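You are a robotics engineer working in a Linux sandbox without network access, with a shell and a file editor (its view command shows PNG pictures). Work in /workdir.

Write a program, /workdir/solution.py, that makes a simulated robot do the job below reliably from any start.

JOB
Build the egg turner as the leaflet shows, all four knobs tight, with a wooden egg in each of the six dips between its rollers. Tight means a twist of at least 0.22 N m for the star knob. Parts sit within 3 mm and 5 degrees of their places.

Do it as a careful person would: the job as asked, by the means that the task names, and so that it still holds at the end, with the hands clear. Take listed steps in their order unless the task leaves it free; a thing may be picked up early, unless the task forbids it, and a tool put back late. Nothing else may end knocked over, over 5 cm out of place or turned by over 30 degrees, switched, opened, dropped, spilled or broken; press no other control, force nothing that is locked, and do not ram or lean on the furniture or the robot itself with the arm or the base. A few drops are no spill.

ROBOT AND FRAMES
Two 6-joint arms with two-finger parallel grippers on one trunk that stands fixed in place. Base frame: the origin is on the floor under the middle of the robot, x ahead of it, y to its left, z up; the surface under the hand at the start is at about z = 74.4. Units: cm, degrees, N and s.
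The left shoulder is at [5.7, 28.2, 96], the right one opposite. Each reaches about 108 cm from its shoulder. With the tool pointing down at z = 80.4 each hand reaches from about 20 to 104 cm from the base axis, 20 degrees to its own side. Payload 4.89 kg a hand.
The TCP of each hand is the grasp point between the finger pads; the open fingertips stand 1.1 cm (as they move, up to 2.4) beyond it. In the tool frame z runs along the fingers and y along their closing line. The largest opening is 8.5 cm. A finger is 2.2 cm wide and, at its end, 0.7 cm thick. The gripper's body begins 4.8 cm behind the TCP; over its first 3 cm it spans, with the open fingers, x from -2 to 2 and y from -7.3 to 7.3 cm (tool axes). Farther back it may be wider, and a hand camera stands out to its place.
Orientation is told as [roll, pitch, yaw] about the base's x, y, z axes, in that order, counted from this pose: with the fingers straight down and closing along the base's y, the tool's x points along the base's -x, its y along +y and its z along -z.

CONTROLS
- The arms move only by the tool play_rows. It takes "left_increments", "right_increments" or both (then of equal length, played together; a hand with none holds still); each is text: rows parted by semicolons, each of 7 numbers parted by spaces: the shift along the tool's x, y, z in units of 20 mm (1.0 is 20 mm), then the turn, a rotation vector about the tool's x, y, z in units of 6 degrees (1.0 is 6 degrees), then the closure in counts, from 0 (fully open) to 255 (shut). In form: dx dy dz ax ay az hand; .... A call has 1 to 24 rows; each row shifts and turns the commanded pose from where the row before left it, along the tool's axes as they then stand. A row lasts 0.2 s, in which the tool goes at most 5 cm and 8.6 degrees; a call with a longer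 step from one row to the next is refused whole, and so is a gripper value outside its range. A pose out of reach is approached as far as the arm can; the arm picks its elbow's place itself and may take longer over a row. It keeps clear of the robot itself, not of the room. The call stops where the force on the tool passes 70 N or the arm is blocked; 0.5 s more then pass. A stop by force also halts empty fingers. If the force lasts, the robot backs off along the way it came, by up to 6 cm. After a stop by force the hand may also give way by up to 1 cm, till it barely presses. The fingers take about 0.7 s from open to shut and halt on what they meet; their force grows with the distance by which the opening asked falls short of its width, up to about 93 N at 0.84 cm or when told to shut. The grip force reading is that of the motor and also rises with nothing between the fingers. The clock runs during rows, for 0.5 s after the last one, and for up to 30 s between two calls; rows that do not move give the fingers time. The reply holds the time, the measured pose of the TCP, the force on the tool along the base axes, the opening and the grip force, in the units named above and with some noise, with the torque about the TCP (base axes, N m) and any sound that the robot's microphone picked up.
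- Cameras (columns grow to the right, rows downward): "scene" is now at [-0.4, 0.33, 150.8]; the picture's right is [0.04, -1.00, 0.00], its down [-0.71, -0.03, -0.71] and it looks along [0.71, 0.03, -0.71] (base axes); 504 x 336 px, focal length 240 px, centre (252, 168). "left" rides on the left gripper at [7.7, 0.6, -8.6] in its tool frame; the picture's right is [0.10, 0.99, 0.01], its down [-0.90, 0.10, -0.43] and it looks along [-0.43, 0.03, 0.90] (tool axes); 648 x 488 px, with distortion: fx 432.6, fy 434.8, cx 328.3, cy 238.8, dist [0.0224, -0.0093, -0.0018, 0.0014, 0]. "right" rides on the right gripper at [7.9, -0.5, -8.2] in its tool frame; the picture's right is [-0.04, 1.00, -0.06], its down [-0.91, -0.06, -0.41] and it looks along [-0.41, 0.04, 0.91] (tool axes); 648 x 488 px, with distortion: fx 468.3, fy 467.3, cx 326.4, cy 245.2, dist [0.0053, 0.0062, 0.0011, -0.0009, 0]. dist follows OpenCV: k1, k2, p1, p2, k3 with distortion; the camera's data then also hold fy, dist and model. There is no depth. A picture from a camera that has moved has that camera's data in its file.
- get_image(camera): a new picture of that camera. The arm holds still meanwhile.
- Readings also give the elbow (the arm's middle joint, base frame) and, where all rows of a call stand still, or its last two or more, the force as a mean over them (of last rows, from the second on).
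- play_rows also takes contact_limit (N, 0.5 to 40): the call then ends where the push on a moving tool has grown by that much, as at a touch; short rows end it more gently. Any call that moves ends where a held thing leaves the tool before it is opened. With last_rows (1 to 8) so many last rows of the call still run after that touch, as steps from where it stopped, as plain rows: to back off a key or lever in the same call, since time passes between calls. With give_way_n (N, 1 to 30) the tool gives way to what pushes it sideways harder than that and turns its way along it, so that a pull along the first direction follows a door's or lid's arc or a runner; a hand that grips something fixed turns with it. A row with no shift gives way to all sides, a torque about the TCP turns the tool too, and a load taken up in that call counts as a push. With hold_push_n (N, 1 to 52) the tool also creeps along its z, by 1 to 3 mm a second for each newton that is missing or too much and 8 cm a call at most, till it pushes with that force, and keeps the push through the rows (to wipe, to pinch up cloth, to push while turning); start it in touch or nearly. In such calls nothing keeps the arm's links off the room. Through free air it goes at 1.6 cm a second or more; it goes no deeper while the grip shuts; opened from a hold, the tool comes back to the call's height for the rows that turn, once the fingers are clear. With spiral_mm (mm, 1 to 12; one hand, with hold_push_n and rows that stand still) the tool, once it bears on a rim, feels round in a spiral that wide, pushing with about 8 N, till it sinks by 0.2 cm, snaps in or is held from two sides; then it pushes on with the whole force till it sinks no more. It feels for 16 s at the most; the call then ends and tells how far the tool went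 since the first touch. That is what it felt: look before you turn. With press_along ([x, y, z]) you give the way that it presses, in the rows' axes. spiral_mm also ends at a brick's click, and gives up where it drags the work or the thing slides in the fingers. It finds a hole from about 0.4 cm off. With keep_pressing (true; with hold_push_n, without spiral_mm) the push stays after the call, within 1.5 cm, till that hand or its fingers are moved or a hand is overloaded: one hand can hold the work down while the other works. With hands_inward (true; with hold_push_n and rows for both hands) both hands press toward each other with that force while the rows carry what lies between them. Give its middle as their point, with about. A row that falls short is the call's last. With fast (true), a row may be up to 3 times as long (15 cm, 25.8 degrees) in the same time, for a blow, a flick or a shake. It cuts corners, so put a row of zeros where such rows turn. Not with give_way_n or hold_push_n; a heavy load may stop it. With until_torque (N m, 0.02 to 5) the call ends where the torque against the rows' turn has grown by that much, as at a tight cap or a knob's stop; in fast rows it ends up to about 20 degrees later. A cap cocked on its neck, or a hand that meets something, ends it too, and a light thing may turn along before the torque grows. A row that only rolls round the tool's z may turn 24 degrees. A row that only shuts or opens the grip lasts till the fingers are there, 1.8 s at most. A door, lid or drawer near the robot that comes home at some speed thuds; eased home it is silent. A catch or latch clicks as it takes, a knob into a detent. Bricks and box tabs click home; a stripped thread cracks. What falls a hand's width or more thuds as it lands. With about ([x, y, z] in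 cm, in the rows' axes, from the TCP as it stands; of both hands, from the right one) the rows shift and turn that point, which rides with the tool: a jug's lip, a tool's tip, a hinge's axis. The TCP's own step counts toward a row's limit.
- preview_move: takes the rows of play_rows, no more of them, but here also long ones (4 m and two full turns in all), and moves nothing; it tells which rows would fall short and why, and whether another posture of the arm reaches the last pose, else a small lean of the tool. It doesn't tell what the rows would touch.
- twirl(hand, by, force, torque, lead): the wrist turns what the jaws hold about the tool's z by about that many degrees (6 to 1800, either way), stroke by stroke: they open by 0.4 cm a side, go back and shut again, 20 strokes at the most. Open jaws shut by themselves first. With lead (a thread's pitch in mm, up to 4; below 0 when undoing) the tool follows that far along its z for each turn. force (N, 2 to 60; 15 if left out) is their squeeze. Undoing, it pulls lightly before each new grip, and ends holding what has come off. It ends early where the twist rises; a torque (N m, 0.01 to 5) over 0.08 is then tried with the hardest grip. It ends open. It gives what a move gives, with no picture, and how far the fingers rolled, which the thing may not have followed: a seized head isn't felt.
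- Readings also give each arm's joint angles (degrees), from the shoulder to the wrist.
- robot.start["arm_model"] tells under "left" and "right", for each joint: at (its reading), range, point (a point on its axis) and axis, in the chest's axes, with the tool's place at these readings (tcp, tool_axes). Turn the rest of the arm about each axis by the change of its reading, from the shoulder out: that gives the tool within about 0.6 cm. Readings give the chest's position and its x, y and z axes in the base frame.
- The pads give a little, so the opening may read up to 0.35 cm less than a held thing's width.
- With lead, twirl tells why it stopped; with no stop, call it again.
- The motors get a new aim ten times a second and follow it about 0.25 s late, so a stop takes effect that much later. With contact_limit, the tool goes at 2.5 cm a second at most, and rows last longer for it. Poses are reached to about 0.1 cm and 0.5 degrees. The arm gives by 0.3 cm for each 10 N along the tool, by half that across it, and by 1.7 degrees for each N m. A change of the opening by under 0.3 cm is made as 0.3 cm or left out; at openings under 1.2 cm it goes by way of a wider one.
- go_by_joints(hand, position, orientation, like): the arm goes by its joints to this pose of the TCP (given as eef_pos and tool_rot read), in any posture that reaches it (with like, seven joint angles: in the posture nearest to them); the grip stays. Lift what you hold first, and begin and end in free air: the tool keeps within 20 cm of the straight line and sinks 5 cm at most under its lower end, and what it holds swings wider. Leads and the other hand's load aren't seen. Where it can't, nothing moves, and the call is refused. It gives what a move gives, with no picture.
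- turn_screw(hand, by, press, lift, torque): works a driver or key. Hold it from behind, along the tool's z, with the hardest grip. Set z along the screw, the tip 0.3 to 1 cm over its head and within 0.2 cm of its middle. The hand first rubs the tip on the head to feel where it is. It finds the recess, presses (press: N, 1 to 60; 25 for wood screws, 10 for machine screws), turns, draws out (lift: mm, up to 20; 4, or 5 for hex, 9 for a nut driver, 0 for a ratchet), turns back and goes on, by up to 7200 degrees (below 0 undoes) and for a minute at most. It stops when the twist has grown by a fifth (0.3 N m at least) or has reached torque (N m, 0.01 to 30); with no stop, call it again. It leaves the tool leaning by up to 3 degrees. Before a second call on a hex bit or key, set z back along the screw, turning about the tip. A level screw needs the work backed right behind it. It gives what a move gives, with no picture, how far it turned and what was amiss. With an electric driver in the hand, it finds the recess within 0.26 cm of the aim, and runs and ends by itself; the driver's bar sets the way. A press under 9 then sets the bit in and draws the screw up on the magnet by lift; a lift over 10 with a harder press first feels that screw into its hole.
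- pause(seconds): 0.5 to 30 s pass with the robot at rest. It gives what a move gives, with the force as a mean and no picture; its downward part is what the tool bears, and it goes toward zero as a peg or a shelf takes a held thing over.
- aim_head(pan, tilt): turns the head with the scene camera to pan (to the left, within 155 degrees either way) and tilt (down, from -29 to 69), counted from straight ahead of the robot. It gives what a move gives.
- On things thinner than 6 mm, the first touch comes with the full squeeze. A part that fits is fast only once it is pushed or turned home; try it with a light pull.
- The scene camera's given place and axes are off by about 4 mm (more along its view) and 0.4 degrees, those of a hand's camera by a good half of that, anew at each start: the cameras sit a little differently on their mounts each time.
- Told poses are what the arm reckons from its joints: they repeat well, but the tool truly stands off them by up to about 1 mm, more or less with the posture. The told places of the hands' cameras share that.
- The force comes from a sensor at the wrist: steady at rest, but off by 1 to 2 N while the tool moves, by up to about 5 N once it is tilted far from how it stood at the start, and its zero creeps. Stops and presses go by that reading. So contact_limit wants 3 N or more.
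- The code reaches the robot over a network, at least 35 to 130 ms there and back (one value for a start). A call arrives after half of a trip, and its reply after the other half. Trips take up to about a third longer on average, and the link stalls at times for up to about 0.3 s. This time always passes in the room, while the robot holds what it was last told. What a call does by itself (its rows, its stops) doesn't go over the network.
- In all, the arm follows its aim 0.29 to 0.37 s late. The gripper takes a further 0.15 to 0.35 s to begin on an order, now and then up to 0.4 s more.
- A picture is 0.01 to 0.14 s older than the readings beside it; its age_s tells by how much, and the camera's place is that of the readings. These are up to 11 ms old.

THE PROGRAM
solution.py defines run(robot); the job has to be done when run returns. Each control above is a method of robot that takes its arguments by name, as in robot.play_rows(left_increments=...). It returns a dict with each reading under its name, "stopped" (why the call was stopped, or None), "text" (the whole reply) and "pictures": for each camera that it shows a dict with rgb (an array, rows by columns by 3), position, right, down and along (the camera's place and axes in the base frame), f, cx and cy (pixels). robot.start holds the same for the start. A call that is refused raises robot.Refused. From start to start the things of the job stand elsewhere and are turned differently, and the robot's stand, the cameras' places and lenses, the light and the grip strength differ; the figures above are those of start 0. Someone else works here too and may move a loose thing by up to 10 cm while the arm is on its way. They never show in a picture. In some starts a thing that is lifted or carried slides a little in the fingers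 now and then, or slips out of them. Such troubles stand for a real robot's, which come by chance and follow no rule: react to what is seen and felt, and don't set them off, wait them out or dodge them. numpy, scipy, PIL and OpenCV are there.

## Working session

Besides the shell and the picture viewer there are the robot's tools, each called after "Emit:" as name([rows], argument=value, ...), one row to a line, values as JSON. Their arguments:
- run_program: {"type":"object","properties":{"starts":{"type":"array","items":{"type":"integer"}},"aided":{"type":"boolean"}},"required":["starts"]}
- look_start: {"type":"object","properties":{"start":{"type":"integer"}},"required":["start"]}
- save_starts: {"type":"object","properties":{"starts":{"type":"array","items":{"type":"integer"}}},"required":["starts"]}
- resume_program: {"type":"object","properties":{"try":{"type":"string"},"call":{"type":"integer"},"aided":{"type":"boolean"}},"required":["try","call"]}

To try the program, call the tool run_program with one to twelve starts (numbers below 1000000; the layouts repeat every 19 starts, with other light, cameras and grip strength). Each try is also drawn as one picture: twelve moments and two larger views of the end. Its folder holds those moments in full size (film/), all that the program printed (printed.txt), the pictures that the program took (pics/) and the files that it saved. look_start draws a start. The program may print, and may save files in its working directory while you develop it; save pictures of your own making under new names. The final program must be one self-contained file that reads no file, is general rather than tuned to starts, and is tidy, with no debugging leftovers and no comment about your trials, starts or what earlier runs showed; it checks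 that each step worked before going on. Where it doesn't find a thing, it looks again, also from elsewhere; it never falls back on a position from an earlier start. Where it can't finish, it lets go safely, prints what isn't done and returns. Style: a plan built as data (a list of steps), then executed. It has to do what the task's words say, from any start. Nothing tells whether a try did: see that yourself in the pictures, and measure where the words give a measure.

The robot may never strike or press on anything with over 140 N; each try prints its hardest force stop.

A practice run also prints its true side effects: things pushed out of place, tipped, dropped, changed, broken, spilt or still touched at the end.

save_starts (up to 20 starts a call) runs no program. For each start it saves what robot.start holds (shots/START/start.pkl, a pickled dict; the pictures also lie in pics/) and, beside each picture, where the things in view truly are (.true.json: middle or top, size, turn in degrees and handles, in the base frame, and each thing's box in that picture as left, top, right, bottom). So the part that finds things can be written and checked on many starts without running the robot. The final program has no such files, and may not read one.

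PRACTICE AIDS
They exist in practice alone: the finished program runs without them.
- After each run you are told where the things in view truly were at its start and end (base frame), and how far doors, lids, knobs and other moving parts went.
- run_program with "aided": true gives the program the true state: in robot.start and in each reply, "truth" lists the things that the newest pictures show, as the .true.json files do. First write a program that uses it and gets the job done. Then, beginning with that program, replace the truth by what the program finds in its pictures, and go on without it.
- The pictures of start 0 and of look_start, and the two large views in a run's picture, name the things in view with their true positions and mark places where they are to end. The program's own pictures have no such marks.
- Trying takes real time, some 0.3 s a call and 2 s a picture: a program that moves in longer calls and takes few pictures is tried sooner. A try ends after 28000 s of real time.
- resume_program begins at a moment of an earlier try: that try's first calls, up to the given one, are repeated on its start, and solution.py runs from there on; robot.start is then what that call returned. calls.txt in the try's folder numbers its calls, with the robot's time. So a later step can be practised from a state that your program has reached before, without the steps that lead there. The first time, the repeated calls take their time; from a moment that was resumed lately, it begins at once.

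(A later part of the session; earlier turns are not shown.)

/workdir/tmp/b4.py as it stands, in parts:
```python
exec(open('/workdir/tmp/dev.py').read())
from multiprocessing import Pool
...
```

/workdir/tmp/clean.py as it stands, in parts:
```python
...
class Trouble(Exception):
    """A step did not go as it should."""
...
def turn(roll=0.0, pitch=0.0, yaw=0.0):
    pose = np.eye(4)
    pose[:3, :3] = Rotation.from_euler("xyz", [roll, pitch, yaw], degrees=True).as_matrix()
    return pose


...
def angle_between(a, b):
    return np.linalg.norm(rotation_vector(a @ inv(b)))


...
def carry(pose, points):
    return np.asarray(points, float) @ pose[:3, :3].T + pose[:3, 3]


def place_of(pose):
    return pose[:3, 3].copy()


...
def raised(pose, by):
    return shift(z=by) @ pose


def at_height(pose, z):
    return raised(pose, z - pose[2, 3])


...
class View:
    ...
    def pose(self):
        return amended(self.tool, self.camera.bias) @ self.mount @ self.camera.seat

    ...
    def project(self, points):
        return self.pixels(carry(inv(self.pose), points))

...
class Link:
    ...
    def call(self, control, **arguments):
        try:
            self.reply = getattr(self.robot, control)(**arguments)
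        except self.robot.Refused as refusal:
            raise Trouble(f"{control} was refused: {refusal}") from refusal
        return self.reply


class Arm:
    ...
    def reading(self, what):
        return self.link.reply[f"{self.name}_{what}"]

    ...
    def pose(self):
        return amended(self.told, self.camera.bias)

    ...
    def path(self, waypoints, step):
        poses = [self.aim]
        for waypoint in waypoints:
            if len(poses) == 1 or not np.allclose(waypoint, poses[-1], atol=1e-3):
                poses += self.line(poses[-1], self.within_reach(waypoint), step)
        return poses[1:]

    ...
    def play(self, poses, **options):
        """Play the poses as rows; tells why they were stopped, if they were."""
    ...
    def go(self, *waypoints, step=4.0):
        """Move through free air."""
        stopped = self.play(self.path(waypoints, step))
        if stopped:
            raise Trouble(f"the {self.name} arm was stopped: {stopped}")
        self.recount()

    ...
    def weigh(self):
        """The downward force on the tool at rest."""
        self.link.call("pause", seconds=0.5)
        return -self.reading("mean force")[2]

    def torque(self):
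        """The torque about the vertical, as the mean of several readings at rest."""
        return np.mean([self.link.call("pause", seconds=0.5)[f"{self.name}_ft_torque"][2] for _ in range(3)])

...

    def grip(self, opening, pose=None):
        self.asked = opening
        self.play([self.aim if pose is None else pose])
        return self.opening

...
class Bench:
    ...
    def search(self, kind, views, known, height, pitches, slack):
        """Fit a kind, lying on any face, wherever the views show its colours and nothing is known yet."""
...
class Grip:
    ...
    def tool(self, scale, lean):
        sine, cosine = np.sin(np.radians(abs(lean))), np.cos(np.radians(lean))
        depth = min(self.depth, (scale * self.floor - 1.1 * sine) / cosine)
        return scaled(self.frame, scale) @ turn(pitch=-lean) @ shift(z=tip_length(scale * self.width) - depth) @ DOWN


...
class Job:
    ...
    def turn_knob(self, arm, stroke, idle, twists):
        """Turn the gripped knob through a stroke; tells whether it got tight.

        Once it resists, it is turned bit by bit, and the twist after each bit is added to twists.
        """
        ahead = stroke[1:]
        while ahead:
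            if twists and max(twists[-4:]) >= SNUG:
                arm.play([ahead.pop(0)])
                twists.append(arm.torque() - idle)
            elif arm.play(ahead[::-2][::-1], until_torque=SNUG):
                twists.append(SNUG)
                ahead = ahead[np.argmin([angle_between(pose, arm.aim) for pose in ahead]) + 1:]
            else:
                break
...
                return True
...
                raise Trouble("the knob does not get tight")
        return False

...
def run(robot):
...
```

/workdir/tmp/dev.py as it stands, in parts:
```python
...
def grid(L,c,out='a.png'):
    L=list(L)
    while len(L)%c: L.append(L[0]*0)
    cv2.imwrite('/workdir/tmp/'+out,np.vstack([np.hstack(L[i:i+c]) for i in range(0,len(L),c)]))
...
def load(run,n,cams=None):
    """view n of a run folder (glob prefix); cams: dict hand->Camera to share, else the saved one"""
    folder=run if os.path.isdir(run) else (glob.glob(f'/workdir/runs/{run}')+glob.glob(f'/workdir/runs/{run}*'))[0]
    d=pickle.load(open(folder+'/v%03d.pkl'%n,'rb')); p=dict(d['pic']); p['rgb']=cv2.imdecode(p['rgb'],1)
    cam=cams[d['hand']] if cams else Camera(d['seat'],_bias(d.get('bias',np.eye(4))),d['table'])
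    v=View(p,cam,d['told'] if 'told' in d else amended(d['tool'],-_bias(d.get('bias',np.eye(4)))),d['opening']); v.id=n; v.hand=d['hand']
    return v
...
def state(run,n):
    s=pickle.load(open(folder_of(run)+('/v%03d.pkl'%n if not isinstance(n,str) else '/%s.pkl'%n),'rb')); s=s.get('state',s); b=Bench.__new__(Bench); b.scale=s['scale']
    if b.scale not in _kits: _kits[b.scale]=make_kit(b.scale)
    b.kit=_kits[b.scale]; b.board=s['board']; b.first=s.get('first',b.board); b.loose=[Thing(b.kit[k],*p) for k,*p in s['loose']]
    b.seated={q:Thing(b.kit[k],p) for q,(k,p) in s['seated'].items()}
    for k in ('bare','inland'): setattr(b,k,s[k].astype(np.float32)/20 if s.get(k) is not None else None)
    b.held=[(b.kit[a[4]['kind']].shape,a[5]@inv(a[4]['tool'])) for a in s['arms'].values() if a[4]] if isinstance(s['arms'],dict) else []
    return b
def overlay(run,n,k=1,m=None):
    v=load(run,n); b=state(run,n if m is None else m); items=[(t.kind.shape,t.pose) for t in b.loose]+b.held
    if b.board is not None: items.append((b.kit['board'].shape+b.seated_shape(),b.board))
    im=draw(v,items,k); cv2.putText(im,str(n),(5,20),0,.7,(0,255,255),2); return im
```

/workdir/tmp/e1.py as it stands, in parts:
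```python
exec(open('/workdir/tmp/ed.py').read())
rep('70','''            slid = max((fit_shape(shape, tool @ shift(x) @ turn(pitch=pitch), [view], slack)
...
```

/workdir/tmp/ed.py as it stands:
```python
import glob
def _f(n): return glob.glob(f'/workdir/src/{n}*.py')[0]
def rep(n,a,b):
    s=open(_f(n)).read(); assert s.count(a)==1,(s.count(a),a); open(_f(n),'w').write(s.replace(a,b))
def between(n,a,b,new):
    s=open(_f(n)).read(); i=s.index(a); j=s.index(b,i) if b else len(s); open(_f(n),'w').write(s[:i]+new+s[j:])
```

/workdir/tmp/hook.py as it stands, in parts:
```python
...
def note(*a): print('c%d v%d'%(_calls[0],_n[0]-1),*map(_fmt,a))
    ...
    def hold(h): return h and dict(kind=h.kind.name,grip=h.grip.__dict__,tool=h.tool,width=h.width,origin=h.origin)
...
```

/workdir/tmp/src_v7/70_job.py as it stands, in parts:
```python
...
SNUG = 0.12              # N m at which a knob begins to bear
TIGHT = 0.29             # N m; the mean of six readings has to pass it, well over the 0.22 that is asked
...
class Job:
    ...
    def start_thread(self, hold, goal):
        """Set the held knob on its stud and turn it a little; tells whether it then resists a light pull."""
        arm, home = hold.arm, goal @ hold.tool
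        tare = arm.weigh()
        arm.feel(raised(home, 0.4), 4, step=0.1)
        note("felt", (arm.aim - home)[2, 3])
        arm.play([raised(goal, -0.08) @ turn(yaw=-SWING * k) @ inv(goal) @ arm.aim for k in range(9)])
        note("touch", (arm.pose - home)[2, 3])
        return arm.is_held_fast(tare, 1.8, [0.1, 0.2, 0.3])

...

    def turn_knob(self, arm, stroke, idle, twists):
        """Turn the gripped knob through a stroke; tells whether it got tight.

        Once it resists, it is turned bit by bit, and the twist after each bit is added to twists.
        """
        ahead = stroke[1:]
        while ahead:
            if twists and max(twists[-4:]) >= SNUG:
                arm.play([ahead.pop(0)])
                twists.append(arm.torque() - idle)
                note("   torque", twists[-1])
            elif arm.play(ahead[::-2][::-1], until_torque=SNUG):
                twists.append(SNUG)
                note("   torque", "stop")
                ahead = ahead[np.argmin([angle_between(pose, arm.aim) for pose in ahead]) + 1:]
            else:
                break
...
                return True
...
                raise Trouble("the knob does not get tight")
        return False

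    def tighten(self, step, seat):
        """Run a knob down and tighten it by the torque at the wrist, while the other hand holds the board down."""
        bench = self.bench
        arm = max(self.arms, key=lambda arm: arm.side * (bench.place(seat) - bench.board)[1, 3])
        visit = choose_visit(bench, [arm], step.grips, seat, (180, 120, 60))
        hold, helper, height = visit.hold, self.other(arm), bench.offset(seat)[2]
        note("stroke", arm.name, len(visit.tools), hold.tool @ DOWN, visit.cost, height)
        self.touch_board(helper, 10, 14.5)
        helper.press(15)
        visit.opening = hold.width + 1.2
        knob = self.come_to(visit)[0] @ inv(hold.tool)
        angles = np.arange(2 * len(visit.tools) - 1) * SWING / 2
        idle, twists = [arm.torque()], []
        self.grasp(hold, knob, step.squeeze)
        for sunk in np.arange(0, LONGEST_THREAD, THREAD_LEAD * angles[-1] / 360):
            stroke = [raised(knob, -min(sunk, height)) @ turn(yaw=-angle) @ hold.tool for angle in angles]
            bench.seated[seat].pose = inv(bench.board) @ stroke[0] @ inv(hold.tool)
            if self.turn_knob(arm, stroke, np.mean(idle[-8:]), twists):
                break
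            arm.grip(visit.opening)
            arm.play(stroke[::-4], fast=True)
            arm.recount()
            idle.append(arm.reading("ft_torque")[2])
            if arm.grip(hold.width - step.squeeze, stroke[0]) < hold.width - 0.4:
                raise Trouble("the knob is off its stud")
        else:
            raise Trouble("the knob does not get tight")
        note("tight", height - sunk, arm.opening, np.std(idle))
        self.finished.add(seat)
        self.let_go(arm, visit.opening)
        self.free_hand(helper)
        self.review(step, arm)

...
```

```bash
cd /workdir && cat > tmp/k1.py <<'E'
import glob,re,sys,numpy as np
from scipy.spatial.transform import Rotation as R
def parse(r):
    D={}
    for l in open(r+'/log.txt'):
        m=re.match(r'c(\d+) \S+ (\w+) (\w) (\d+) (.*?)\[(.*?)\] \[(.*?)\] F \[(.*?)\] T \[(.*?)\] w (\S+)',l)
        if m: D[int(m[1]),m[3]]=dict(k=m[2],n=int(m[4]),opt=m[5],p=np.array(m[6].split(),float),r=np.array(m[7].split(),float),F=np.array(m[8].split(),float),T=np.array(m[9].split(),float),w=float(m[10]))
    return D
def knobs(r):
    for l in open(r+'/printed.txt'):
        m=re.match(r'c(\d+) v\d+ stroke (\w)\w+ (\d+) <(\S+) (\S+) \S+ \| \S+ (\S+) (\S+)>',l)
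        if m: c0,h,n,off,lean=int(m[1]),m[2],int(m[3]),np.hypot(float(m[4]),float(m[5])),float(m[6])
        m=re.match(r'c(\d+) v\d+ tight',l)
        if m: yield c0,int(m[1]),h,n,off,lean
def tz(d,off):
    ax=R.from_euler('xyz',d['r'],degrees=True).apply([0,0,1])[:2]; r=off*ax/(np.linalg.norm(ax)+1e-9)
    return d['T'][2]+(r[0]*d['F'][1]-r[1]*d['F'][0])/100
if __name__=='__main__':
  for r in sorted(glob.glob('runs/%s_*'%sys.argv[1])):
    D=parse(r); out=[]
    for c0,c1,h,n,off,lean in knobs(r):
        fast=[c for c in range(c0,c1) if (c,h) in D and 'fast' in D[c,h]['opt']]
        a=np.mean([tz(D[c,h],off) for c in fast]); b=np.mean([tz(D[c-1,h],off) for c in fast])
        P=[tz(D[c,h],off) for c in range(c0,c1+1) if (c,h) in D and D[c,h]['k']=='pause']
        z=tz(D[c1+1,h],off)
        out.append('%s%3d/%2d d%+.2f %.2f %.2f'%(h,(n-1)*7.5,abs(lean),b-a,np.mean(P[-9:])-z,np.mean(P[-3:])-z)+('*' if np.mean(P[-9:])-z<.27 else ' '))
    print(r[-3:],' | '.join(out))
E
python3 tmp/k1.py 038; echo; python3 tmp/k1.py 040
```

```text
116 l120/12 d-0.08 0.42 0.57  | l180/ 0 d+0.00 0.34 0.41  | r 60/30 d+0.02 0.42 0.39  | r180/ 6 d-0.06 0.37 0.43 
117 l180/12 d+0.03 0.45 0.50  | l180/ 0 d+0.00 0.32 0.44  | r 60/30 d+0.08 0.32 0.66  | r180/ 6 d+0.03 0.34 0.40 
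118 l180/ 0 d+0.00 0.37 0.46  | l180/ 0 d-0.00 0.34 0.43  | r 60/18 d-0.08 0.29 0.30  | r180/ 6 d+0.03 0.32 0.47 
119 l180/ 0 d+0.00 0.38 0.33  | l180/ 0 d-0.00 0.47 0.65  | r 60/ 6 d-0.01 0.38 0.42  | r180/ 0 d+0.00 0.26 0.36*
127 l180/ 0 d+0.00 0.43 0.55  | l180/ 0 d-0.00 0.41 0.37  | r120/12 d+0.01 0.33 0.30  | r180/ 6 d-0.01 0.27 0.37 
128 l180/ 6 d+0.01 0.32 0.30  | l180/ 0 d-0.00 0.31 0.35  | r 60/24 d+0.04 0.48 0.78  | r180/ 0 d+0.00 0.29 0.44 
129 l 60/12 d-0.01 0.32 0.40  | l180/ 0 d+0.00 0.31 0.29  | r 60/30 d+0.12 0.44 0.64  | r180/ 6 d+0.03 0.30 0.34 
134 l180/ 0 d+0.00 0.33 0.40  | l180/ 0 d+0.00 0.34 0.41  | r180/ 0 d+0.00 0.33 0.56  | r180/ 0 d+0.00 0.31 0.35 
140 l 60/24 d-0.00 0.34 0.55  | l180/ 0 d+0.01 0.30 0.38  | r 60/18 d-0.05 0.43 0.45  | r180/ 6 d+0.01 0.33 0.44 
142 l180/ 0 d+0.00 0.29 0.37  | l180/ 0 d+0.00 0.34 0.40  | r 60/18 d-0.04 0.35 0.45  | r180/ 6 d+0.05 0.27 0.21 
143 l180/ 0 d+0.01 0.31 0.38  | l180/ 0 d+0.00 0.30 0.53  | r 60/12 d+0.02 0.29 0.29  | r180/ 6 d+0.03 0.31 0.58 
144 l180/ 6 d-0.01 0.30 0.43  | l180/ 0 d+0.00 0.32 0.40  | r120/ 6 d+0.02 0.30 0.41  | r180/ 0 d+0.00 0.32 0.35 

152 l180/ 0 d-0.00 0.39 0.41  | l180/ 0 d+0.00 0.38 0.40  | r180/ 0 d-0.00 0.34 0.42  | r180/ 0 d+0.00 0.38 0.45 
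154 l120/12 d+0.02 0.40 0.47  | l180/ 0 d-0.00 0.34 0.35  | r 60/30 d+0.23 0.25 0.53* | r180/ 6 d+0.04 0.33 0.30 
155 l180/12 d-0.00 0.50 0.78  | l180/ 0 d+0.00 0.30 0.25  | r 60/30 d+0.21 0.55 0.26  | r180/ 6 d+0.01 0.53 0.41 
158 l180/ 0 d+0.00 0.43 0.62  | l180/ 0 d+0.01 0.49 0.60  | r180/ 0 d+0.00 0.40 0.52  | r180/ 0 d+0.00 0.40 0.37 
159 l 60/24 d+0.04 0.47 0.57  | l180/ 0 d-0.00 0.35 0.30  | r 60/18 d-0.03 0.35 0.38  | r180/ 6 d+0.00 0.34 0.37 
160 l180/ 0 d+0.00 0.51 0.74  | l180/ 0 d-0.00 0.42 0.41  | r120/ 6 d+0.00 0.41 0.53  | r180/ 0 d-0.01 0.35 0.40 
164 l 60/ 6 d-0.01 0.37 0.45  | l180/ 0 d-0.00 0.39 0.45  | r 60/12 d+0.03 0.41 0.45  | r180/ 6 d-0.01 0.37 0.38 
166 l180/ 6 d-0.00 0.50 0.53  | l180/ 0 d+0.00 0.33 0.46  | r 60/24 d+0.09 0.33 0.49  | r180/ 0 d+0.00 0.40 0.47 
167 l 60/12 d+0.01 0.34 0.39  | l180/ 0 d+0.00 0.38 0.59  | r 60/30 d-0.03 0.44 0.33  | r180/ 6 d+0.01 0.36 0.44 
168 l120/12 d-0.01 0.29 0.36  | l180/ 0 d-0.00 0.44 0.46  | r120/ 6 d-0.01 0.38 0.42  | r180/ 0 d-0.00 0.40 0.48 
169 l120/ 6 d-0.01 0.38 0.52  | l180/ 0 d-0.00 0.44 0.59  | r180/ 0 d-0.00 0.41 0.56  | r180/ 0 d-0.00 0.38 0.42 
170 l180/ 0 d-0.00 0.36 0.48  | l180/ 0 d+0.00 0.36 0.35  | r 60/18 d-0.02 0.35 0.53  | r180/ 6 d-0.01 0.38 0.42 
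```

```bash
cd /workdir && cat > tmp/b1.py <<'E'
exec(open('/workdir/tmp/dev.py').read())
def crop(run,n,k=3):
    v=load(run,n); b=state(run,n); sh,pose=b.held[0]; c=v.project(carry(pose,[[0,0,0.3]]))[0]
    im=overlay(run,n,k); x,y=int((648-c[0])*k),int((488-c[1])*k); im=im[max(0,y-260):max(0,y-260)+520,x-220:x+220].copy()
    im=(255*(im/255.)**.7).astype('u1'); cv2.putText(im,run[-3:]+' '+str(n),(5,20),0,.7,(0,255,255),2); return im
grid([crop('040_start164',n) for n in (96,99,111,130)]+[crop('040_start159',n) for n in (80,81,84)]+[crop('040_start164',95)],4)
E
python3 tmp/b1.py; awk '{c=substr($1,2)+0} (c>=913&&c<=925)||(c>=936&&c<=941)||(c>=958&&c<=963)||(c>=1107&&c<=1114)' runs/040_start164/log.txt | cut -c1-135; awk '{c=substr($1,2)+0} (c>=401&&c<=413)||(c>=424&&c<=436)' runs/040_start159/log.txt | cut -c1-135
```

```text
c913 1531.2 play_ r 1 [79.48 -12.02 84.59] [0.00 0.00 2.20] F [-0.40 -0.60 0.70] T [0.09 -0.03 -0.02] w 2.48 51.1 
c914 1532.3 pause r 1 [79.49 -12.02 84.59] [0.00 0.00 2.20] F [-0.30 -0.86 0.78] T [0.11 0.01 -0.01] w 2.48 51.2 
c915 1533.3 pause r 1 [79.49 -12.02 84.59] [0.00 0.00 2.20] F [-0.32 -0.86 0.81] T [0.13 -0.02 -0.02] w 2.48 50.7 
c916 1537.0 play_ r 14 conta=4 [79.54 -11.97 83.34] [0.10 0.00 2.20] F [-0.30 0.10 -2.50] T [0.12 -0.11 -0.01] w 2.48 50.8 row 14 (righ
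c917 1539.5 play_ r 9 [79.48 -12.03 83.51] [0.10 0.10 -57.90] F [3.20 2.30 0.00] T [0.21 -0.10 -0.02] w 2.48 51.2 
c918 1540.5 play_ r 1 [79.47 -12.07 83.81] [-0.20 0.10 -57.70] F [-0.60 -0.60 -0.30] T [0.11 -0.07 0.00] w 2.48 51.2 
c919 1541.5 pause r 1 [79.48 -12.08 83.81] [-0.20 0.10 -57.60] F [-0.32 -0.62 -0.17] T [0.08 0.01 0.00] w 2.48 50.8 
c920 1542.5 play_ r 1 [79.48 -12.08 83.94] [-0.20 0.10 -57.60] F [-0.20 -0.70 -0.40] T [0.13 -0.04 -0.02] w 2.48 51.7 
c921 1543.5 pause r 1 [79.48 -12.08 83.94] [-0.20 0.10 -57.60] F [-0.36 -0.65 -0.19] T [0.13 -0.06 -0.02] w 2.48 51.0 
c922 1544.5 play_ r 1 [79.48 -12.06 84.04] [-0.20 0.10 -57.60] F [0.20 -0.80 -0.20] T [0.14 0.04 -0.02] w 2.48 51.0 
c923 1545.5 pause r 1 [79.48 -12.06 84.03] [-0.20 0.10 -57.60] F [-0.36 -0.74 -0.26] T [0.11 -0.03 -0.02] w 2.48 51.0 
c924 1546.5 play_ r 1 [79.47 -12.08 84.83] [-0.20 0.10 -57.60] F [-0.60 -0.70 0.10] T [0.12 -0.06 -0.03] w 2.48 51.2 
c925 1547.6 pause r 1 [79.48 -12.08 84.84] [-0.20 0.10 -57.60] F [-0.34 -0.56 0.09] T [0.08 -0.03 -0.03] w 2.48 51.0 
c936 1559.5 pause r 1 [79.42 -12.06 84.60] [-0.10 0.20 2.20] F [-0.31 -1.08 0.63] T [0.20 -0.05 -0.02] w 2.48 51.1 
c937 1560.5 pause r 1 [79.42 -12.06 84.61] [-0.10 0.20 2.20] F [-0.30 -1.06 0.61] T [0.17 0.01 -0.01] w 2.48 51.2 
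c938 1564.0 play_ r 14 conta=4 [79.48 -11.99 83.61] [0.00 0.10 2.20] F [0.20 0.00 1.10] T [0.12 -0.15 -0.01] w 2.48 51.4 row 14 (right 
c939 1566.6 play_ r 9 [79.46 -12.03 83.61] [-0.20 0.50 -58.00] F [0.40 0.40 3.00] T [0.12 -0.06 -0.01] w 2.48 51.1 
c940 1567.5 play_ r 1 [79.41 -12.06 83.72] [-0.30 0.50 -57.90] F [-0.40 -0.10 0.30] T [0.06 -0.04 0.00] w 2.48 51.5 
c941 1568.6 pause r 1 [79.44 -12.06 83.74] [-0.20 0.60 -57.90] F [-0.42 -0.44 0.27] T [0.12 0.01 0.00] w 2.48 51.3 
c958 1586.5 pause r 1 [79.59 -12.08 84.57] [0.20 0.10 2.20] F [-0.58 -0.48 0.67] T [0.08 -0.06 0.00] w 2.48 50.2 
c959 1587.6 pause r 1 [79.59 -12.08 84.57] [0.20 0.10 2.20] F [-0.56 -0.48 0.65] T [0.10 -0.05 0.00] w 2.48 51.0 
c960 1591.2 play_ r 14 conta=4 [79.55 -12.03 83.57] [0.20 0.10 2.20] F [-0.30 0.20 0.80] T [0.11 -0.07 -0.01] w 2.48 51.5 row 14 (right
c961 1593.7 play_ r 9 [79.54 -11.97 83.50] [0.10 0.10 -57.80] F [-0.40 -0.50 0.50] T [0.04 -0.01 0.00] w 2.48 51.2 
c962 1594.7 play_ r 1 [79.54 -11.99 83.60] [0.10 0.10 -57.80] F [-0.30 -0.80 0.40] T [0.11 -0.04 0.00] w 2.48 51.0 
c963 1595.8 pause r 1 [79.54 -11.99 83.59] [0.10 0.10 -57.80] F [-0.35 -0.56 0.25] T [0.10 -0.05 -0.01] w 2.48 50.6 
c1107 1795.4 play_ r 1 [79.49 -11.99 84.61] [0.00 -0.20 1.90] F [-0.30 -0.60 0.60] T [0.13 -0.06 -0.01] w 2.48 45.3 
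c1108 1796.5 pause r 1 [79.49 -11.99 84.60] [0.00 -0.20 2.00] F [-0.22 -0.82 0.64] T [0.15 -0.03 -0.01] w 2.48 45.2 
c1109 1797.5 pause r 1 [79.49 -11.99 84.60] [0.00 -0.20 2.00] F [-0.24 -0.81 0.62] T [0.12 -0.03 -0.01] w 2.48 44.8 
c1110 1801.2 play_ r 14 conta=4 [79.48 -11.97 83.35] [0.10 -0.20 2.00] F [-0.90 -0.80 -0.30] T [0.17 0.03 -0.03] w 2.48 44.9 row 14 (ri
c1111 1803.8 play_ r 9 [79.47 -11.98 83.33] [0.10 -0.10 -57.90] F [-0.40 -1.00 0.40] T [0.14 -0.01 0.02] w 2.48 45.0 
c1112 1804.9 play_ r 1 [79.47 -11.98 83.33] [0.10 -0.10 -57.80] F [-0.40 -1.00 -1.70] T [0.16 -0.05 -0.01] w 2.48 44.8 
c1113 1806.0 pause r 1 [79.47 -11.98 83.33] [0.10 -0.10 -57.80] F [-0.27 -0.86 -2.08] T [0.17 -0.01 -0.01] w 2.48 45.0 
c1114 1806.9 play_ r 1 [79.47 -11.98 83.33] [0.10 -0.10 -57.80] F [-0.70 -0.80 -2.20] T [0.14 -0.04 -0.02] w 2.48 45.0 
c401 660.8 play_ l 1 [92.72 15.37 84.44] [0.10 -24.20 27.90] F [1.90 -1.00 0.80] T [0.14 0.26 0.11] w 2.49 41.7 
c402 661.9 pause l 1 [92.72 15.37 84.44] [0.10 -24.20 27.90] F [2.07 -0.79 0.83] T [0.09 0.31 0.10] w 2.49 41.0 
c403 663.0 pause l 1 [92.72 15.37 84.44] [0.10 -24.20 27.90] F [2.03 -0.74 0.81] T [0.10 0.30 0.11] w 2.49 41.9 
c404 666.3 play_ l 14 conta=4 [92.67 15.34 83.54] [0.20 -24.10 27.90] F [0.90 -0.80 1.90] T [0.06 0.26 0.09] w 2.49 41.7 row 13 (left h
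c405 668.9 play_ l 9 [92.75 16.18 83.59] [0.10 -24.00 -31.70] F [-0.20 -1.70 0.20] T [0.17 -0.04 0.07] w 2.49 41.4 
c406 669.9 play_ l 1 [92.75 16.14 83.74] [0.10 -23.90 -31.80] F [-0.80 -1.60 -0.40] T [0.23 -0.15 0.10] w 2.49 41.6 
c407 670.9 pause l 1 [92.75 16.14 83.76] [0.10 -23.90 -31.80] F [-0.92 -1.53 -0.17] T [0.24 -0.14 0.11] w 2.49 41.8 
c408 671.9 play_ l 1 [92.76 16.16 83.86] [0.10 -23.90 -31.80] F [-0.70 -1.10 -0.30] T [0.16 -0.12 0.08] w 2.49 41.7 
c409 673.0 pause l 1 [92.76 16.16 83.87] [0.10 -23.90 -31.80] F [-0.75 -1.16 -0.52] T [0.23 -0.10 0.10] w 2.49 42.2 
c410 673.9 play_ l 1 [92.75 16.15 83.94] [0.10 -23.90 -31.80] F [-0.60 -0.90 -0.10] T [0.14 -0.11 0.06] w 2.49 41.6 
c411 675.0 pause l 1 [92.75 16.15 83.95] [0.10 -23.90 -31.80] F [-0.85 -0.76 -0.34] T [0.11 -0.15 0.07] w 2.49 42.1 
c412 676.1 play_ l 1 [92.74 16.17 84.53] [0.10 -23.90 -31.80] F [-1.00 -1.60 -0.50] T [0.23 -0.16 0.11] w 2.49 41.9 
c413 677.1 pause l 1 [92.75 16.17 84.54] [0.10 -23.90 -31.80] F [-1.03 -1.32 -0.47] T [0.18 -0.17 0.08] w 2.49 41.0 
c424 689.0 pause l 1 [92.79 15.42 84.42] [0.10 -24.20 28.20] F [1.59 -1.09 1.46] T [0.14 0.25 0.11] w 2.49 41.5 
c425 690.1 pause l 1 [92.79 15.42 84.42] [0.10 -24.20 28.20] F [1.61 -1.12 1.45] T [0.14 0.26 0.11] w 2.49 42.0 
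c426 693.2 play_ l 14 conta=4 [92.76 15.40 83.61] [0.10 -24.10 28.10] F [1.40 -0.70 1.30] T [0.04 0.23 0.07] w 2.49 42.1 row 13 (left h
c427 695.8 play_ l 9 [92.80 16.08 83.63] [0.20 -23.90 -31.50] F [-0.50 -1.00 0.00] T [0.15 -0.08 0.06] w 2.49 41.5 
c428 696.8 play_ l 1 [92.81 16.06 83.76] [0.20 -23.90 -31.50] F [-1.60 -1.70 -0.10] T [0.24 -0.22 0.13] w 2.49 41.4 
c429 697.9 pause l 1 [92.81 16.06 83.77] [0.20 -23.90 -31.50] F [-1.50 -1.48 -0.08] T [0.18 -0.22 0.10] w 2.49 41.7 
c430 698.8 play_ l 1 [92.78 16.03 83.87] [0.20 -23.90 -31.50] F [-1.00 -1.60 -0.20] T [0.23 -0.14 0.12] w 2.49 41.8 
c431 699.9 pause l 1 [92.78 16.03 83.87] [0.20 -23.90 -31.50] F [-1.25 -1.58 -0.10] T [0.25 -0.17 0.12] w 2.49 41.6 
c432 700.9 play_ l 1 [92.78 16.05 83.97] [0.20 -23.90 -31.50] F [-1.20 -0.90 -0.70] T [0.13 -0.20 0.08] w 2.49 41.9 
c433 702.0 pause l 1 [92.78 16.05 83.97] [0.20 -23.90 -31.50] F [-1.31 -1.16 -0.58] T [0.20 -0.16 0.10] w 2.49 41.6 
c434 702.9 play_ l 1 [92.79 16.05 83.66] [0.20 -23.90 -31.50] F [-0.50 -1.50 -0.40] T [0.20 -0.09 0.10] w 2.49 41.6 
c435 704.1 play_ l 1 [92.79 16.05 83.65] [0.20 -23.90 -32.00] F [-0.08 -1.30 -0.06] T [0.21 -0.01 0.09] w 3.15 0.1 
c436 705.7 play_ l 4 [92.86 16.06 87.67] [0.20 -23.90 -32.00] F [-1.10 -0.90 -1.20] T [0.10 -0.21 0.07] w 3.15 0.1 
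```

View /workdir/tmp/a.png

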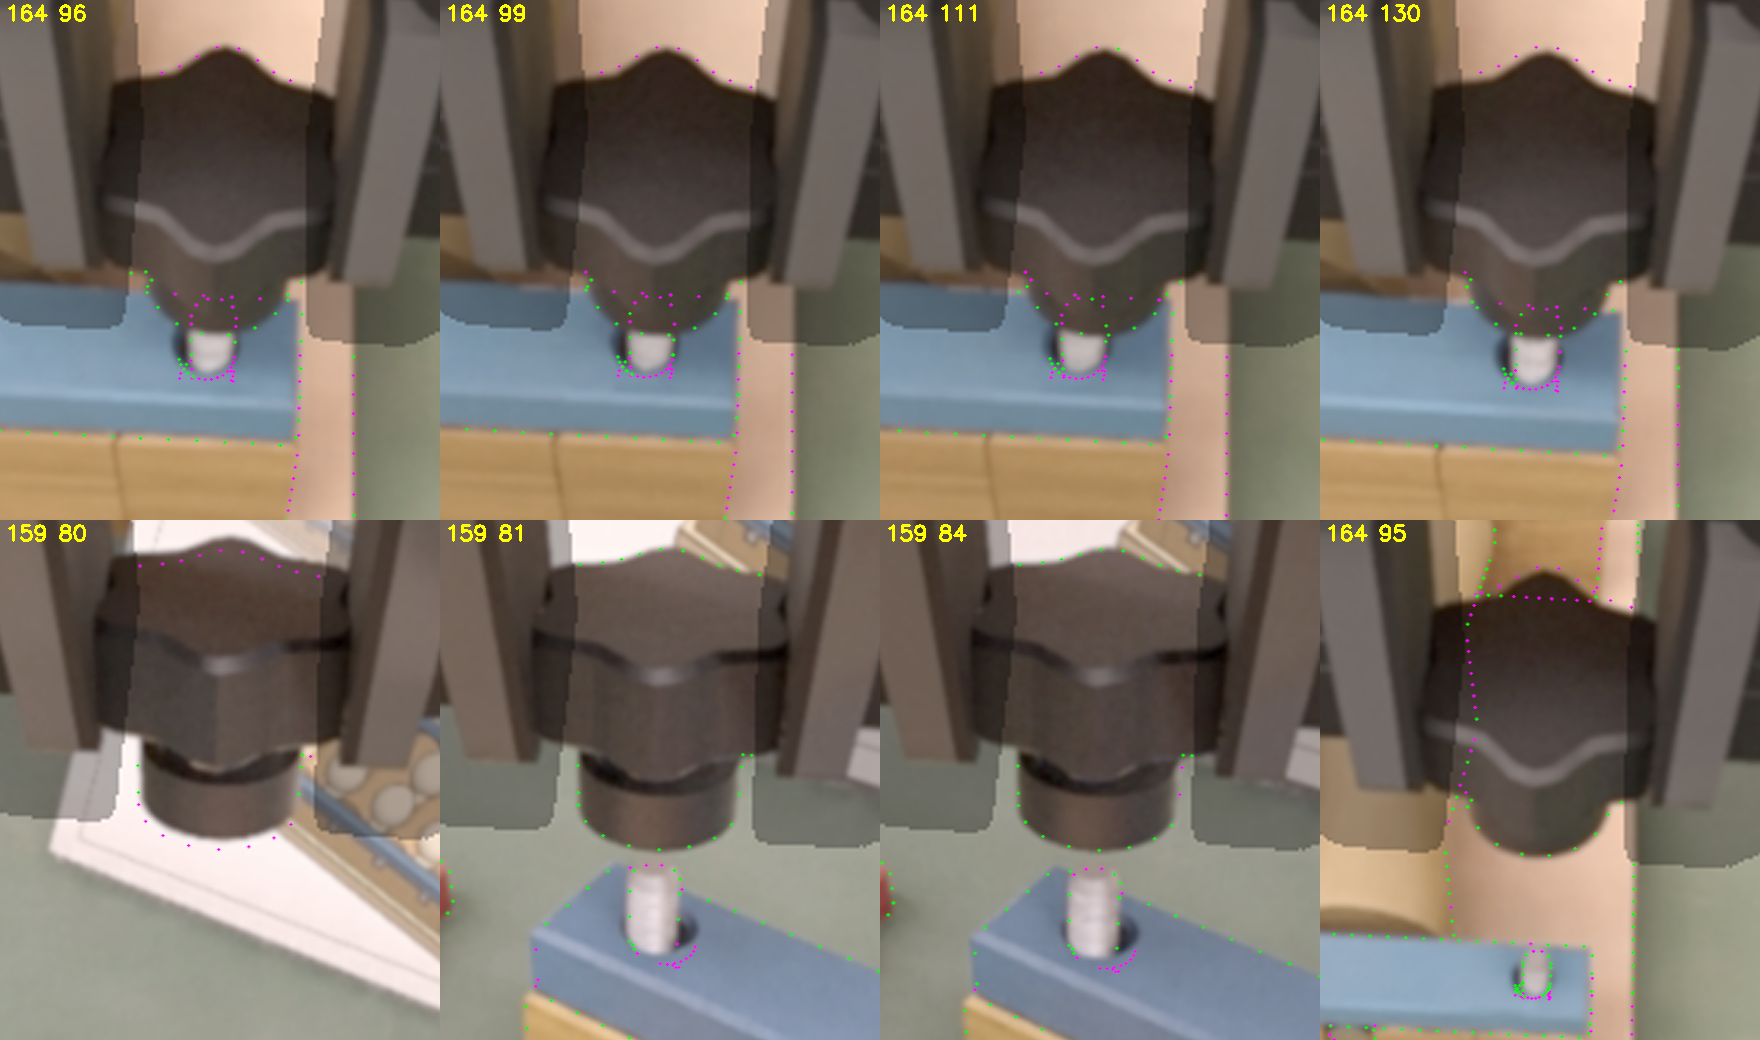

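```bash
cd /workdir && cat > tmp/k2.py <<'E'
import sys; sys.path.insert(0,'tmp')
from k1 import *
rows=[]
for r in sorted(glob.glob('runs/038_*')+glob.glob('runs/040_*')):
    D=parse(r); L=open(r+'/printed.txt').read().split('\n')
    for i,l in enumerate(L):
        m=re.match(r'c\d+ v\d+ hold knob .*\] (\w)',l)
        if m: h=m[1]; k=0
        m=re.match(r'c(\d+) v\d+ felt (\S+)',l)
        if m:
            c=int(m[1]); k+=1; P=[]
            for q in L[i+2:i+5]:
                mm=re.search(r'pull (0\.[123]0) (\S+)',q)
                if mm: P.append(float(mm[2]))
            t=D[c-1,h]['F'][2]; lean=np.hypot(*D[c,h]['r'][:2])
            raw=[x for x in open(r+'/log.txt') if x.startswith('c%d '%c)][0]
            rows.append((r[-3:],k,lean,'row' in raw,float(m[2]),D[c,h]['F'][2]-t,D[c+1,h]['p'][2]-D[c,h]['p'][2],D[c+1,h]['F'][2]-t,D[c+3,h]['p'][2]-D[c+1,h]['p'][2],P))
ok=[x for x in rows if x[-1][-1]>1.8 and x[8]<.1]
print(len(rows),len(ok),'stopped',sum(x[3] for x in ok))
A=np.array([x[4:9] for x in ok]); print(np.quantile(A,[0,.1,.5,.9,1],axis=0).round(2)); print(np.quantile([x[-1][-1] for x in ok],[0,.1,.5,.9,1]),np.bincount([len(x[-1]) for x in ok]))
for x in rows:
    if x not in ok or x[5]<-2.5 or x[4]>.7: print('%s #%d lean %2.0f stop %d felt %.2f F %.1f | dz %.2f F %.1f | rise %.2f'%x[:-1],x[-1],'OK' if x in ok else '')
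E
python3 tmp/k2.py
```

```text
116 95 stopped 93
[[ 0.39 -3.63 -0.25 -4.37  0.  ]
 [ 0.51 -0.92 -0.05 -2.24  0.  ]
 [ 0.67  0.21 -0.02  0.37  0.  ]
 [ 0.81  0.78  0.    2.91  0.  ]
 [ 1.    3.33  0.04  4.14  0.02]]
[1.87  2.018 2.9   5.58  9.08 ] [ 0 59 32  4]
116 #1 lean  0 stop 1 felt 0.73 F -2.7 | dz -0.01 F -3.5 | rise 0.00 [8.35] OK
116 #1 lean  6 stop 1 felt 0.74 F 0.5 | dz -0.04 F 2.5 | rise 0.00 [1.71, 3.26] OK
116 #1 lean 30 stop 1 felt 0.83 F 0.0 | dz 0.00 F -1.4 | rise 0.00 [4.03] OK
116 #1 lean  0 stop 1 felt 0.77 F -0.0 | dz -0.02 F 2.1 | rise 0.00 [0.98, 2.9] OK
117 #1 lean  6 stop 1 felt 0.75 F -0.1 | dz 0.01 F 2.1 | rise 0.00 [1.44, 3.15] OK
117 #1 lean  0 stop 1 felt 0.75 F 0.7 | dz -0.02 F 0.3 | rise 0.00 [1.79, 4.15] OK
117 #1 lean 30 stop 1 felt 0.89 F 0.1 | dz -0.05 F -0.4 | rise 0.01 [3.92] OK
117 #1 lean  0 stop 1 felt 0.92 F 0.2 | dz -0.02 F 0.7 | rise 0.00 [1.18, 3.03] OK
118 #1 lean  6 stop 1 felt 0.73 F 0.7 | dz -0.04 F 1.8 | rise 0.00 [-0.19, 1.46, 3.05] OK
118 #1 lean  0 stop 1 felt 0.82 F -0.3 | dz -0.17 F -1.3 | rise 0.00 [2.09] OK
119 #1 lean  0 stop 1 felt 0.81 F 0.4 | dz -0.02 F -0.1 | rise 0.14 [-0.14, 0.49, 0.27] 
127 #1 lean  6 stop 1 felt 0.82 F -1.5 | dz -0.21 F -3.6 | rise 0.00 [3.89] OK
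128 #1 lean 24 stop 1 felt 0.72 F 0.0 | dz -0.02 F 3.7 | rise 0.00 [-0.05, 1.62, 3.15] OK
128 #1 lean  0 stop 1 felt 0.72 F -0.9 | dz -0.02 F 0.7 | rise 0.00 [1.24, 5.44] OK
129 #1 lean 30 stop 1 felt 0.72 F -0.3 | dz -0.01 F -0.3 | rise 0.00 [1.72, 3.19] OK
134 #1 lean  0 stop 1 felt 0.72 F 0.1 | dz -0.13 F 0.1 | rise 0.09 [0.24, 0.46, 0.29] 
142 #1 lean  6 stop 1 felt 0.91 F 0.4 | dz -0.20 F -2.8 | rise 0.00 [2.59] OK
142 #1 lean 18 stop 1 felt 0.61 F -3.1 | dz 0.03 F -1.9 | rise 0.00 [8.32] OK
142 #1 lean  0 stop 1 felt 0.74 F 0.4 | dz -0.03 F 2.2 | rise 0.00 [1.1, 5.88] OK
143 #1 lean  0 stop 1 felt 0.48 F -0.1 | dz 0.10 F -0.1 | rise 0.29 [0.02, 0.2, 0.41] 
154 #1 lean 12 stop 1 felt 0.74 F 0.0 | dz -0.01 F 0.3 | rise 0.00 [2.37] OK
154 #1 lean  6 stop 1 felt 0.73 F 0.5 | dz -0.01 F -0.1 | rise 0.00 [3.09] OK
154 #1 lean 30 stop 1 felt 0.92 F -1.5 | dz -0.01 F 0.4 | rise 0.00 [3.72] OK
154 #1 lean  0 stop 1 felt 0.76 F 0.8 | dz 0.00 F 1.8 | rise 0.00 [0.29, 2.66] OK
155 #1 lean  0 stop 1 felt 0.76 F 0.5 | dz -0.02 F 1.9 | rise 0.00 [0.29, 1.92] OK
155 #1 lean  0 stop 1 felt 0.71 F 0.6 | dz 0.00 F -0.1 | rise 0.00 [2.13] OK
155 #1 lean 30 stop 1 felt 1.00 F -0.7 | dz -0.09 F -3.1 | rise 0.00 [4.7] OK
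155 #1 lean  0 stop 1 felt 0.82 F 0.3 | dz -0.04 F 0.2 | rise 0.00 [2.3] OK
158 #1 lean  0 stop 1 felt 0.78 F -1.2 | dz 0.11 F -1.1 | rise 0.28 [0.82, 0.69, 0.93] 
158 #2 lean  0 stop 1 felt 0.75 F 0.6 | dz -0.02 F 1.4 | rise 0.00 [2.57] OK
158 #1 lean  0 stop 1 felt 0.79 F -0.3 | dz -0.11 F -3.0 | rise 0.00 [5.66] OK
158 #1 lean  0 stop 1 felt 0.77 F 0.6 | dz -0.04 F 0.8 | rise 0.00 [1.42, 3.57] OK
159 #1 lean 24 stop 1 felt 0.86 F 1.1 | dz 0.05 F -0.6 | rise 0.17 [0.98, 1.33, 1.15] 
159 #2 lean 24 stop 1 felt 0.95 F -0.1 | dz 0.02 F -1.4 | rise 0.14 [1.53, 1.55, 2.03] 
159 #1 lean  0 stop 1 felt 0.73 F 0.9 | dz -0.01 F 2.4 | rise 0.09 [-0.04, 0.27, 0.4] 
159 #2 lean  0 stop 1 felt 0.50 F -3.5 | dz 0.09 F -0.6 | rise 0.33 [0.04, 0.12, 0.84] 
159 #3 lean  0 stop 1 felt 0.51 F 0.1 | dz 0.03 F 0.7 | rise 0.26 [0.08, 0.15, -0.41] 
159 #1 lean 18 stop 1 felt 0.53 F -3.6 | dz -0.01 F -4.0 | rise 0.02 [9.08] OK
159 #1 lean  0 stop 1 felt 0.69 F 0.6 | dz -0.02 F -1.1 | rise 0.16 [0.69, 0.71, 0.64] 
159 #2 lean  0 stop 1 felt 0.71 F 0.9 | dz -0.07 F 0.1 | rise 0.11 [0.42, 0.13, 0.32] 
160 #1 lean  0 stop 1 felt 0.79 F 0.6 | dz 0.00 F 2.1 | rise 0.11 [-0.09, 0.06, 0.25] 
164 #1 lean  6 stop 1 felt 0.77 F 0.6 | dz -0.01 F 0.7 | rise 0.12 [-0.14, -0.08, 0.09] 
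164 #1 lean  0 stop 1 felt 0.51 F -3.3 | dz 0.17 F -0.8 | rise 0.30 [0.98, 1.0, 1.07] 
164 #2 lean  0 stop 1 felt 0.78 F 0.5 | dz 0.00 F 2.4 | rise 0.13 [0.34, 0.4, 0.48] 
164 #3 lean  0 stop 1 felt 0.73 F 0.2 | dz -0.07 F -0.2 | rise 0.09 [0.4, 0.55, 0.8] 
164 #4 lean  0 stop 1 felt 0.78 F 1.0 | dz 0.06 F 1.8 | rise 0.12 [0.36, 0.5, 0.57] 
164 #5 lean  0 stop 1 felt 0.79 F 0.3 | dz 0.05 F 1.7 | rise 0.11 [0.49, 0.66, 0.91] 
164 #6 lean  0 stop 1 felt 0.85 F 0.5 | dz -0.04 F -0.4 | rise 0.07 [0.35, 0.37, 0.43] 
166 #1 lean  6 stop 1 felt 0.71 F 0.3 | dz -0.02 F 2.9 | rise 0.00 [2.25] OK
166 #1 lean  0 stop 1 felt 0.71 F -0.8 | dz -0.01 F -0.3 | rise 0.00 [2.29] OK
166 #1 lean 24 stop 1 felt 0.74 F 0.2 | dz 0.04 F 0.8 | rise 0.00 [5.23] OK
167 #1 lean  6 stop 1 felt 0.71 F 0.5 | dz -0.02 F 4.1 | rise 0.00 [-0.03, 4.84] OK
167 #1 lean 30 stop 1 felt 0.74 F -0.0 | dz 0.00 F 0.6 | rise 0.00 [5.14] OK
167 #1 lean  0 stop 1 felt 0.72 F 0.8 | dz -0.02 F 2.6 | rise 0.00 [0.76, 4.97] OK
168 #1 lean  6 stop 1 felt 0.68 F -0.5 | dz 0.01 F -0.0 | rise 0.20 [0.09, 0.1, 0.21] 
168 #1 lean  0 stop 1 felt 0.79 F 0.1 | dz 0.03 F 0.4 | rise 0.13 [0.18, 0.36, 0.25] 
169 #1 lean  6 stop 1 felt 0.75 F -0.3 | dz -0.02 F 0.8 | rise 0.00 [2.25] OK
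169 #1 lean  0 stop 1 felt 0.76 F 0.2 | dz -0.02 F 0.2 | rise 0.00 [1.99] OK
169 #1 lean  0 stop 1 felt 0.83 F 0.4 | dz -0.01 F 0.4 | rise 0.00 [1.39, 3.37] OK
```

```bash
cd /workdir && cat > tmp/e2.py <<'E'
exec(open('/workdir/tmp/ed.py').read())
between('30','    def torque(self):','    def grip(self','''    def torque(self, axis):
        """The torque on the tool about the upright line through a point."""
        lever = (place_of(self.pose) - axis) / 100
        return self.reading("ft_torque")[2] + np.cross(lever, self.reading("ft_force"))[2]

    def steady_torque(self, axis):
        """The same, as the mean of several readings at rest."""
        torques = []
        for _ in range(3):
            self.link.call("pause", seconds=0.5)
            torques.append(self.torque(axis))
        return np.mean(torques)

    def is_held_fast(self, tare, force, pulls, give=np.inf):
        """Pull the gripped part up by these ways. If it resists with the force within its give, go back and tell so."""
        start, height = self.aim, self.pose[2, 3]
        for pull in pulls:
            self.play([at_height(start, height + pull)])
            weight = self.weigh() - tare
            note("pull", pull, weight, self.pose[2, 3] - height)
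            if weight > force and self.pose[2, 3] < height + give:
                self.play([at_height(start, height)])
                return True
        return False

''')
rep('70','arm.is_held_fast(tare, 1.8, [0.1, 0.2, 0.3])','arm.is_held_fast(tare, 1.8, [0.1, 0.2, 0.3], give=0.055)')
rep('70','raised(goal, -0.08)','raised(goal, -0.12)')
between('70','    def turn_knob(self','    def tighten(self','''    def turn_knob(self, arm, axis, stroke, zeros, twists):
        """Turn the gripped knob through a stroke; tells whether it got tight.

        Once it resists, it is turned bit by bit, and the twist after each bit is added to twists.
        """
        at = 0
        while at < len(stroke) - 1:
            if twists and max(twists[-4:]) >= SNUG:
                at += 1
                arm.play([stroke[at]])
                twists.append(arm.steady_torque(axis) - zeros[at])
                note("   torque", twists[-1])
            elif arm.play(stroke[:at:-2][::-1], until_torque=SNUG + max(0, zeros[at:].max() - zeros[at])):
                twists.append(SNUG)
                note("   torque", "stop")
                at += 1 + np.argmin([angle_between(pose, arm.aim) for pose in stroke[at + 1:]])
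            else:
                break
            if sum(twists[-6:]) / 6 > TIGHT:
                return True
            if sum(torque > SNUG for torque in twists) > 30:
                raise Trouble("the knob does not get tight")
        return False

''')
rep('70','''        idle, twists = [arm.torque()], []
''','''        axis, zeros = place_of(knob), self.idle_torques(hold, raised(knob, 3), angles)
        creep, twists = [0.0], []
''')
rep('70','self.turn_knob(arm, stroke, np.mean(idle[-8:]), twists)','self.turn_knob(arm, axis, stroke, zeros + np.mean(creep[-8:]), twists)')
rep('70','idle.append(arm.reading("ft_torque")[2])','creep.append(arm.torque(axis) - zeros[0])')
rep('70','np.std(idle))','np.mean(creep[-8:]), zeros[::8])')
rep('70','    def turn_knob(self','''    def idle_torques(self, hold, knob, angles):
        """What the free hand reads at these angles of a stroke, as the sensor's zero turns with the tool."""
        torques = []
        for angle in angles[::-8]:
            hold.arm.go(knob @ turn(yaw=-angle) @ hold.tool)
            torques.insert(0, hold.arm.steady_torque(place_of(knob)))
        return np.interp(angles, angles[::8], torques)

    def turn_knob(self''')
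E
python3 tmp/e2.py; grep -n "def tighten" -A36 src/70_job.py
```

```text
429:    def tighten(self, step, seat):
430-        """Run a knob down and tighten it by the torque at the wrist, while the other hand holds the board down."""
431-        bench = self.bench
432-        arm = max(self.arms, key=lambda arm: arm.side * (bench.place(seat) - bench.board)[1, 3])
433-        visit = choose_visit(bench, [arm], step.grips, seat, (180, 120, 60))
434-        hold, helper, height = visit.hold, self.other(arm), bench.offset(seat)[2]
435-        note("stroke", arm.name, len(visit.tools), hold.tool @ DOWN, visit.cost, height)
436-        self.touch_board(helper, 10, 14.5)
437-        helper.press(15)
438-        visit.opening = hold.width + 1.2
439-        knob = self.come_to(visit)[0] @ inv(hold.tool)
440-        angles = np.arange(2 * len(visit.tools) - 1) * SWING / 2
441-        axis, zeros = place_of(knob), self.idle_torques(hold, raised(knob, 3), angles)
442-        creep, twists = [0.0], []
443-        self.grasp(hold, knob, step.squeeze)
444-        for sunk in np.arange(0, LONGEST_THREAD, THREAD_LEAD * angles[-1] / 360):
445-            stroke = [raised(knob, -min(sunk, height)) @ turn(yaw=-angle) @ hold.tool for angle in angles]
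446-            bench.seated[seat].pose = inv(bench.board) @ stroke[0] @ inv(hold.tool)
447-            if self.turn_knob(arm, axis, stroke, zeros + np.mean(creep[-8:]), twists):
448-                break
449-            arm.grip(visit.opening)
450-            arm.play(stroke[::-4], fast=True)
451-            arm.recount()
452-            creep.append(arm.torque(axis) - zeros[0])
453-            if arm.grip(hold.width - step.squeeze, stroke[0]) < hold.width - 0.4:
454-                raise Trouble("the knob is off its stud")
455-        else:
456-            raise Trouble("the knob does not get tight")
457-        note("tight", height - sunk, arm.opening, np.mean(creep[-8:]), zeros[::8])
458-        self.finished.add(seat)
459-        self.let_go(arm, visit.opening)
460-        self.free_hand(helper)
461-        self.review(step, arm)
462-
463-    def tasks(self, plan):
464-        """What is still to be done, in order."""
465-        bench = self.bench
```

```bash
cd /workdir && python3 - <<'E'
exec(open('/workdir/tmp/ed.py').read())
rep('70','until_torque=SNUG + max(0, zeros[at:].max() - zeros[at]))','until_torque=SNUG)')
E
./fin.py tmp/clean.py | tail -1; ls runs/040_start154/film; python3 - <<'E'
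import json
t=json.load(open('/workdir/shots/0/pics/000_scene.true.json'))
for x in t['things'][:8]: print(str(x)[:260])
E
```

```text
1890 lines
00_0s.png
01_54s.png
02_134s.png
03_263s.png
04_411s.png
05_625s.png
06_861s.png
07_1061s.png
08_1308s.png
09_1788s.png
10_2199s.png
11_2614s.png
{'name': 'turner base board', 'centre': [85.4, 1.0, 78.0], 'size': [31.1, 22.1, 7.2], 'yaw': -97.0, 'tilt': 0, 'foot_top_z': [74.4, 81.6], 'box': [220, 128, 292, 175]}
{'name': 'notched rail', 'centre': [83.2, 50.5, 76.1], 'size': [28.7, 1.7, 3.5], 'yaw': -17.0, 'tilt': 0, 'foot_top_z': [74.4, 77.9], 'box': [130, 132, 172, 176]}
{'name': 'blue keeper strip', 'centre': [89.8, 33.1, 74.9], 'size': [28.7, 1.7, 1.1], 'yaw': 1.0, 'tilt': 0, 'foot_top_z': [74.4, 75.5], 'box': [185, 129, 201, 167]}
{'name': 'notched rail', 'centre': [77.3, 38.6, 76.1], 'size': [28.7, 1.7, 3.5], 'yaw': 16.0, 'tilt': 0, 'foot_top_z': [74.4, 77.9], 'box': [172, 139, 178, 188]}
{'name': 'blue keeper strip', 'centre': [83.9, 26.0, 74.9], 'size': [28.7, 1.7, 1.1], 'yaw': -6.0, 'tilt': 0, 'foot_top_z': [74.4, 75.5], 'box': [194, 135, 215, 177]}
{'name': 'red push bar', 'centre': [85.2, 21.0, 76.0], 'size': [22.3, 2.1, 3.1], 'yaw': -10.0, 'tilt': 0, 'foot_top_z': [74.4, 77.5], 'box': [207, 138, 224, 170]}
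{'name': 'beech roller', 'centre': [80.7, -21.3, 77.1], 'size': [4.2, 20.2, 4.2], 'yaw': -73.0, 'tilt': 0, 'foot_top_z': [75.0, 79.2], 'box': [296, 143, 319, 175]}
{'name': 'beech roller', 'centre': [82.6, -27.3, 77.1], 'size': [4.2, 20.2, 4.2], 'yaw': -73.0, 'tilt': 0, 'foot_top_z': [75.0, 79.2], 'box': [308, 141, 332, 173]}
```

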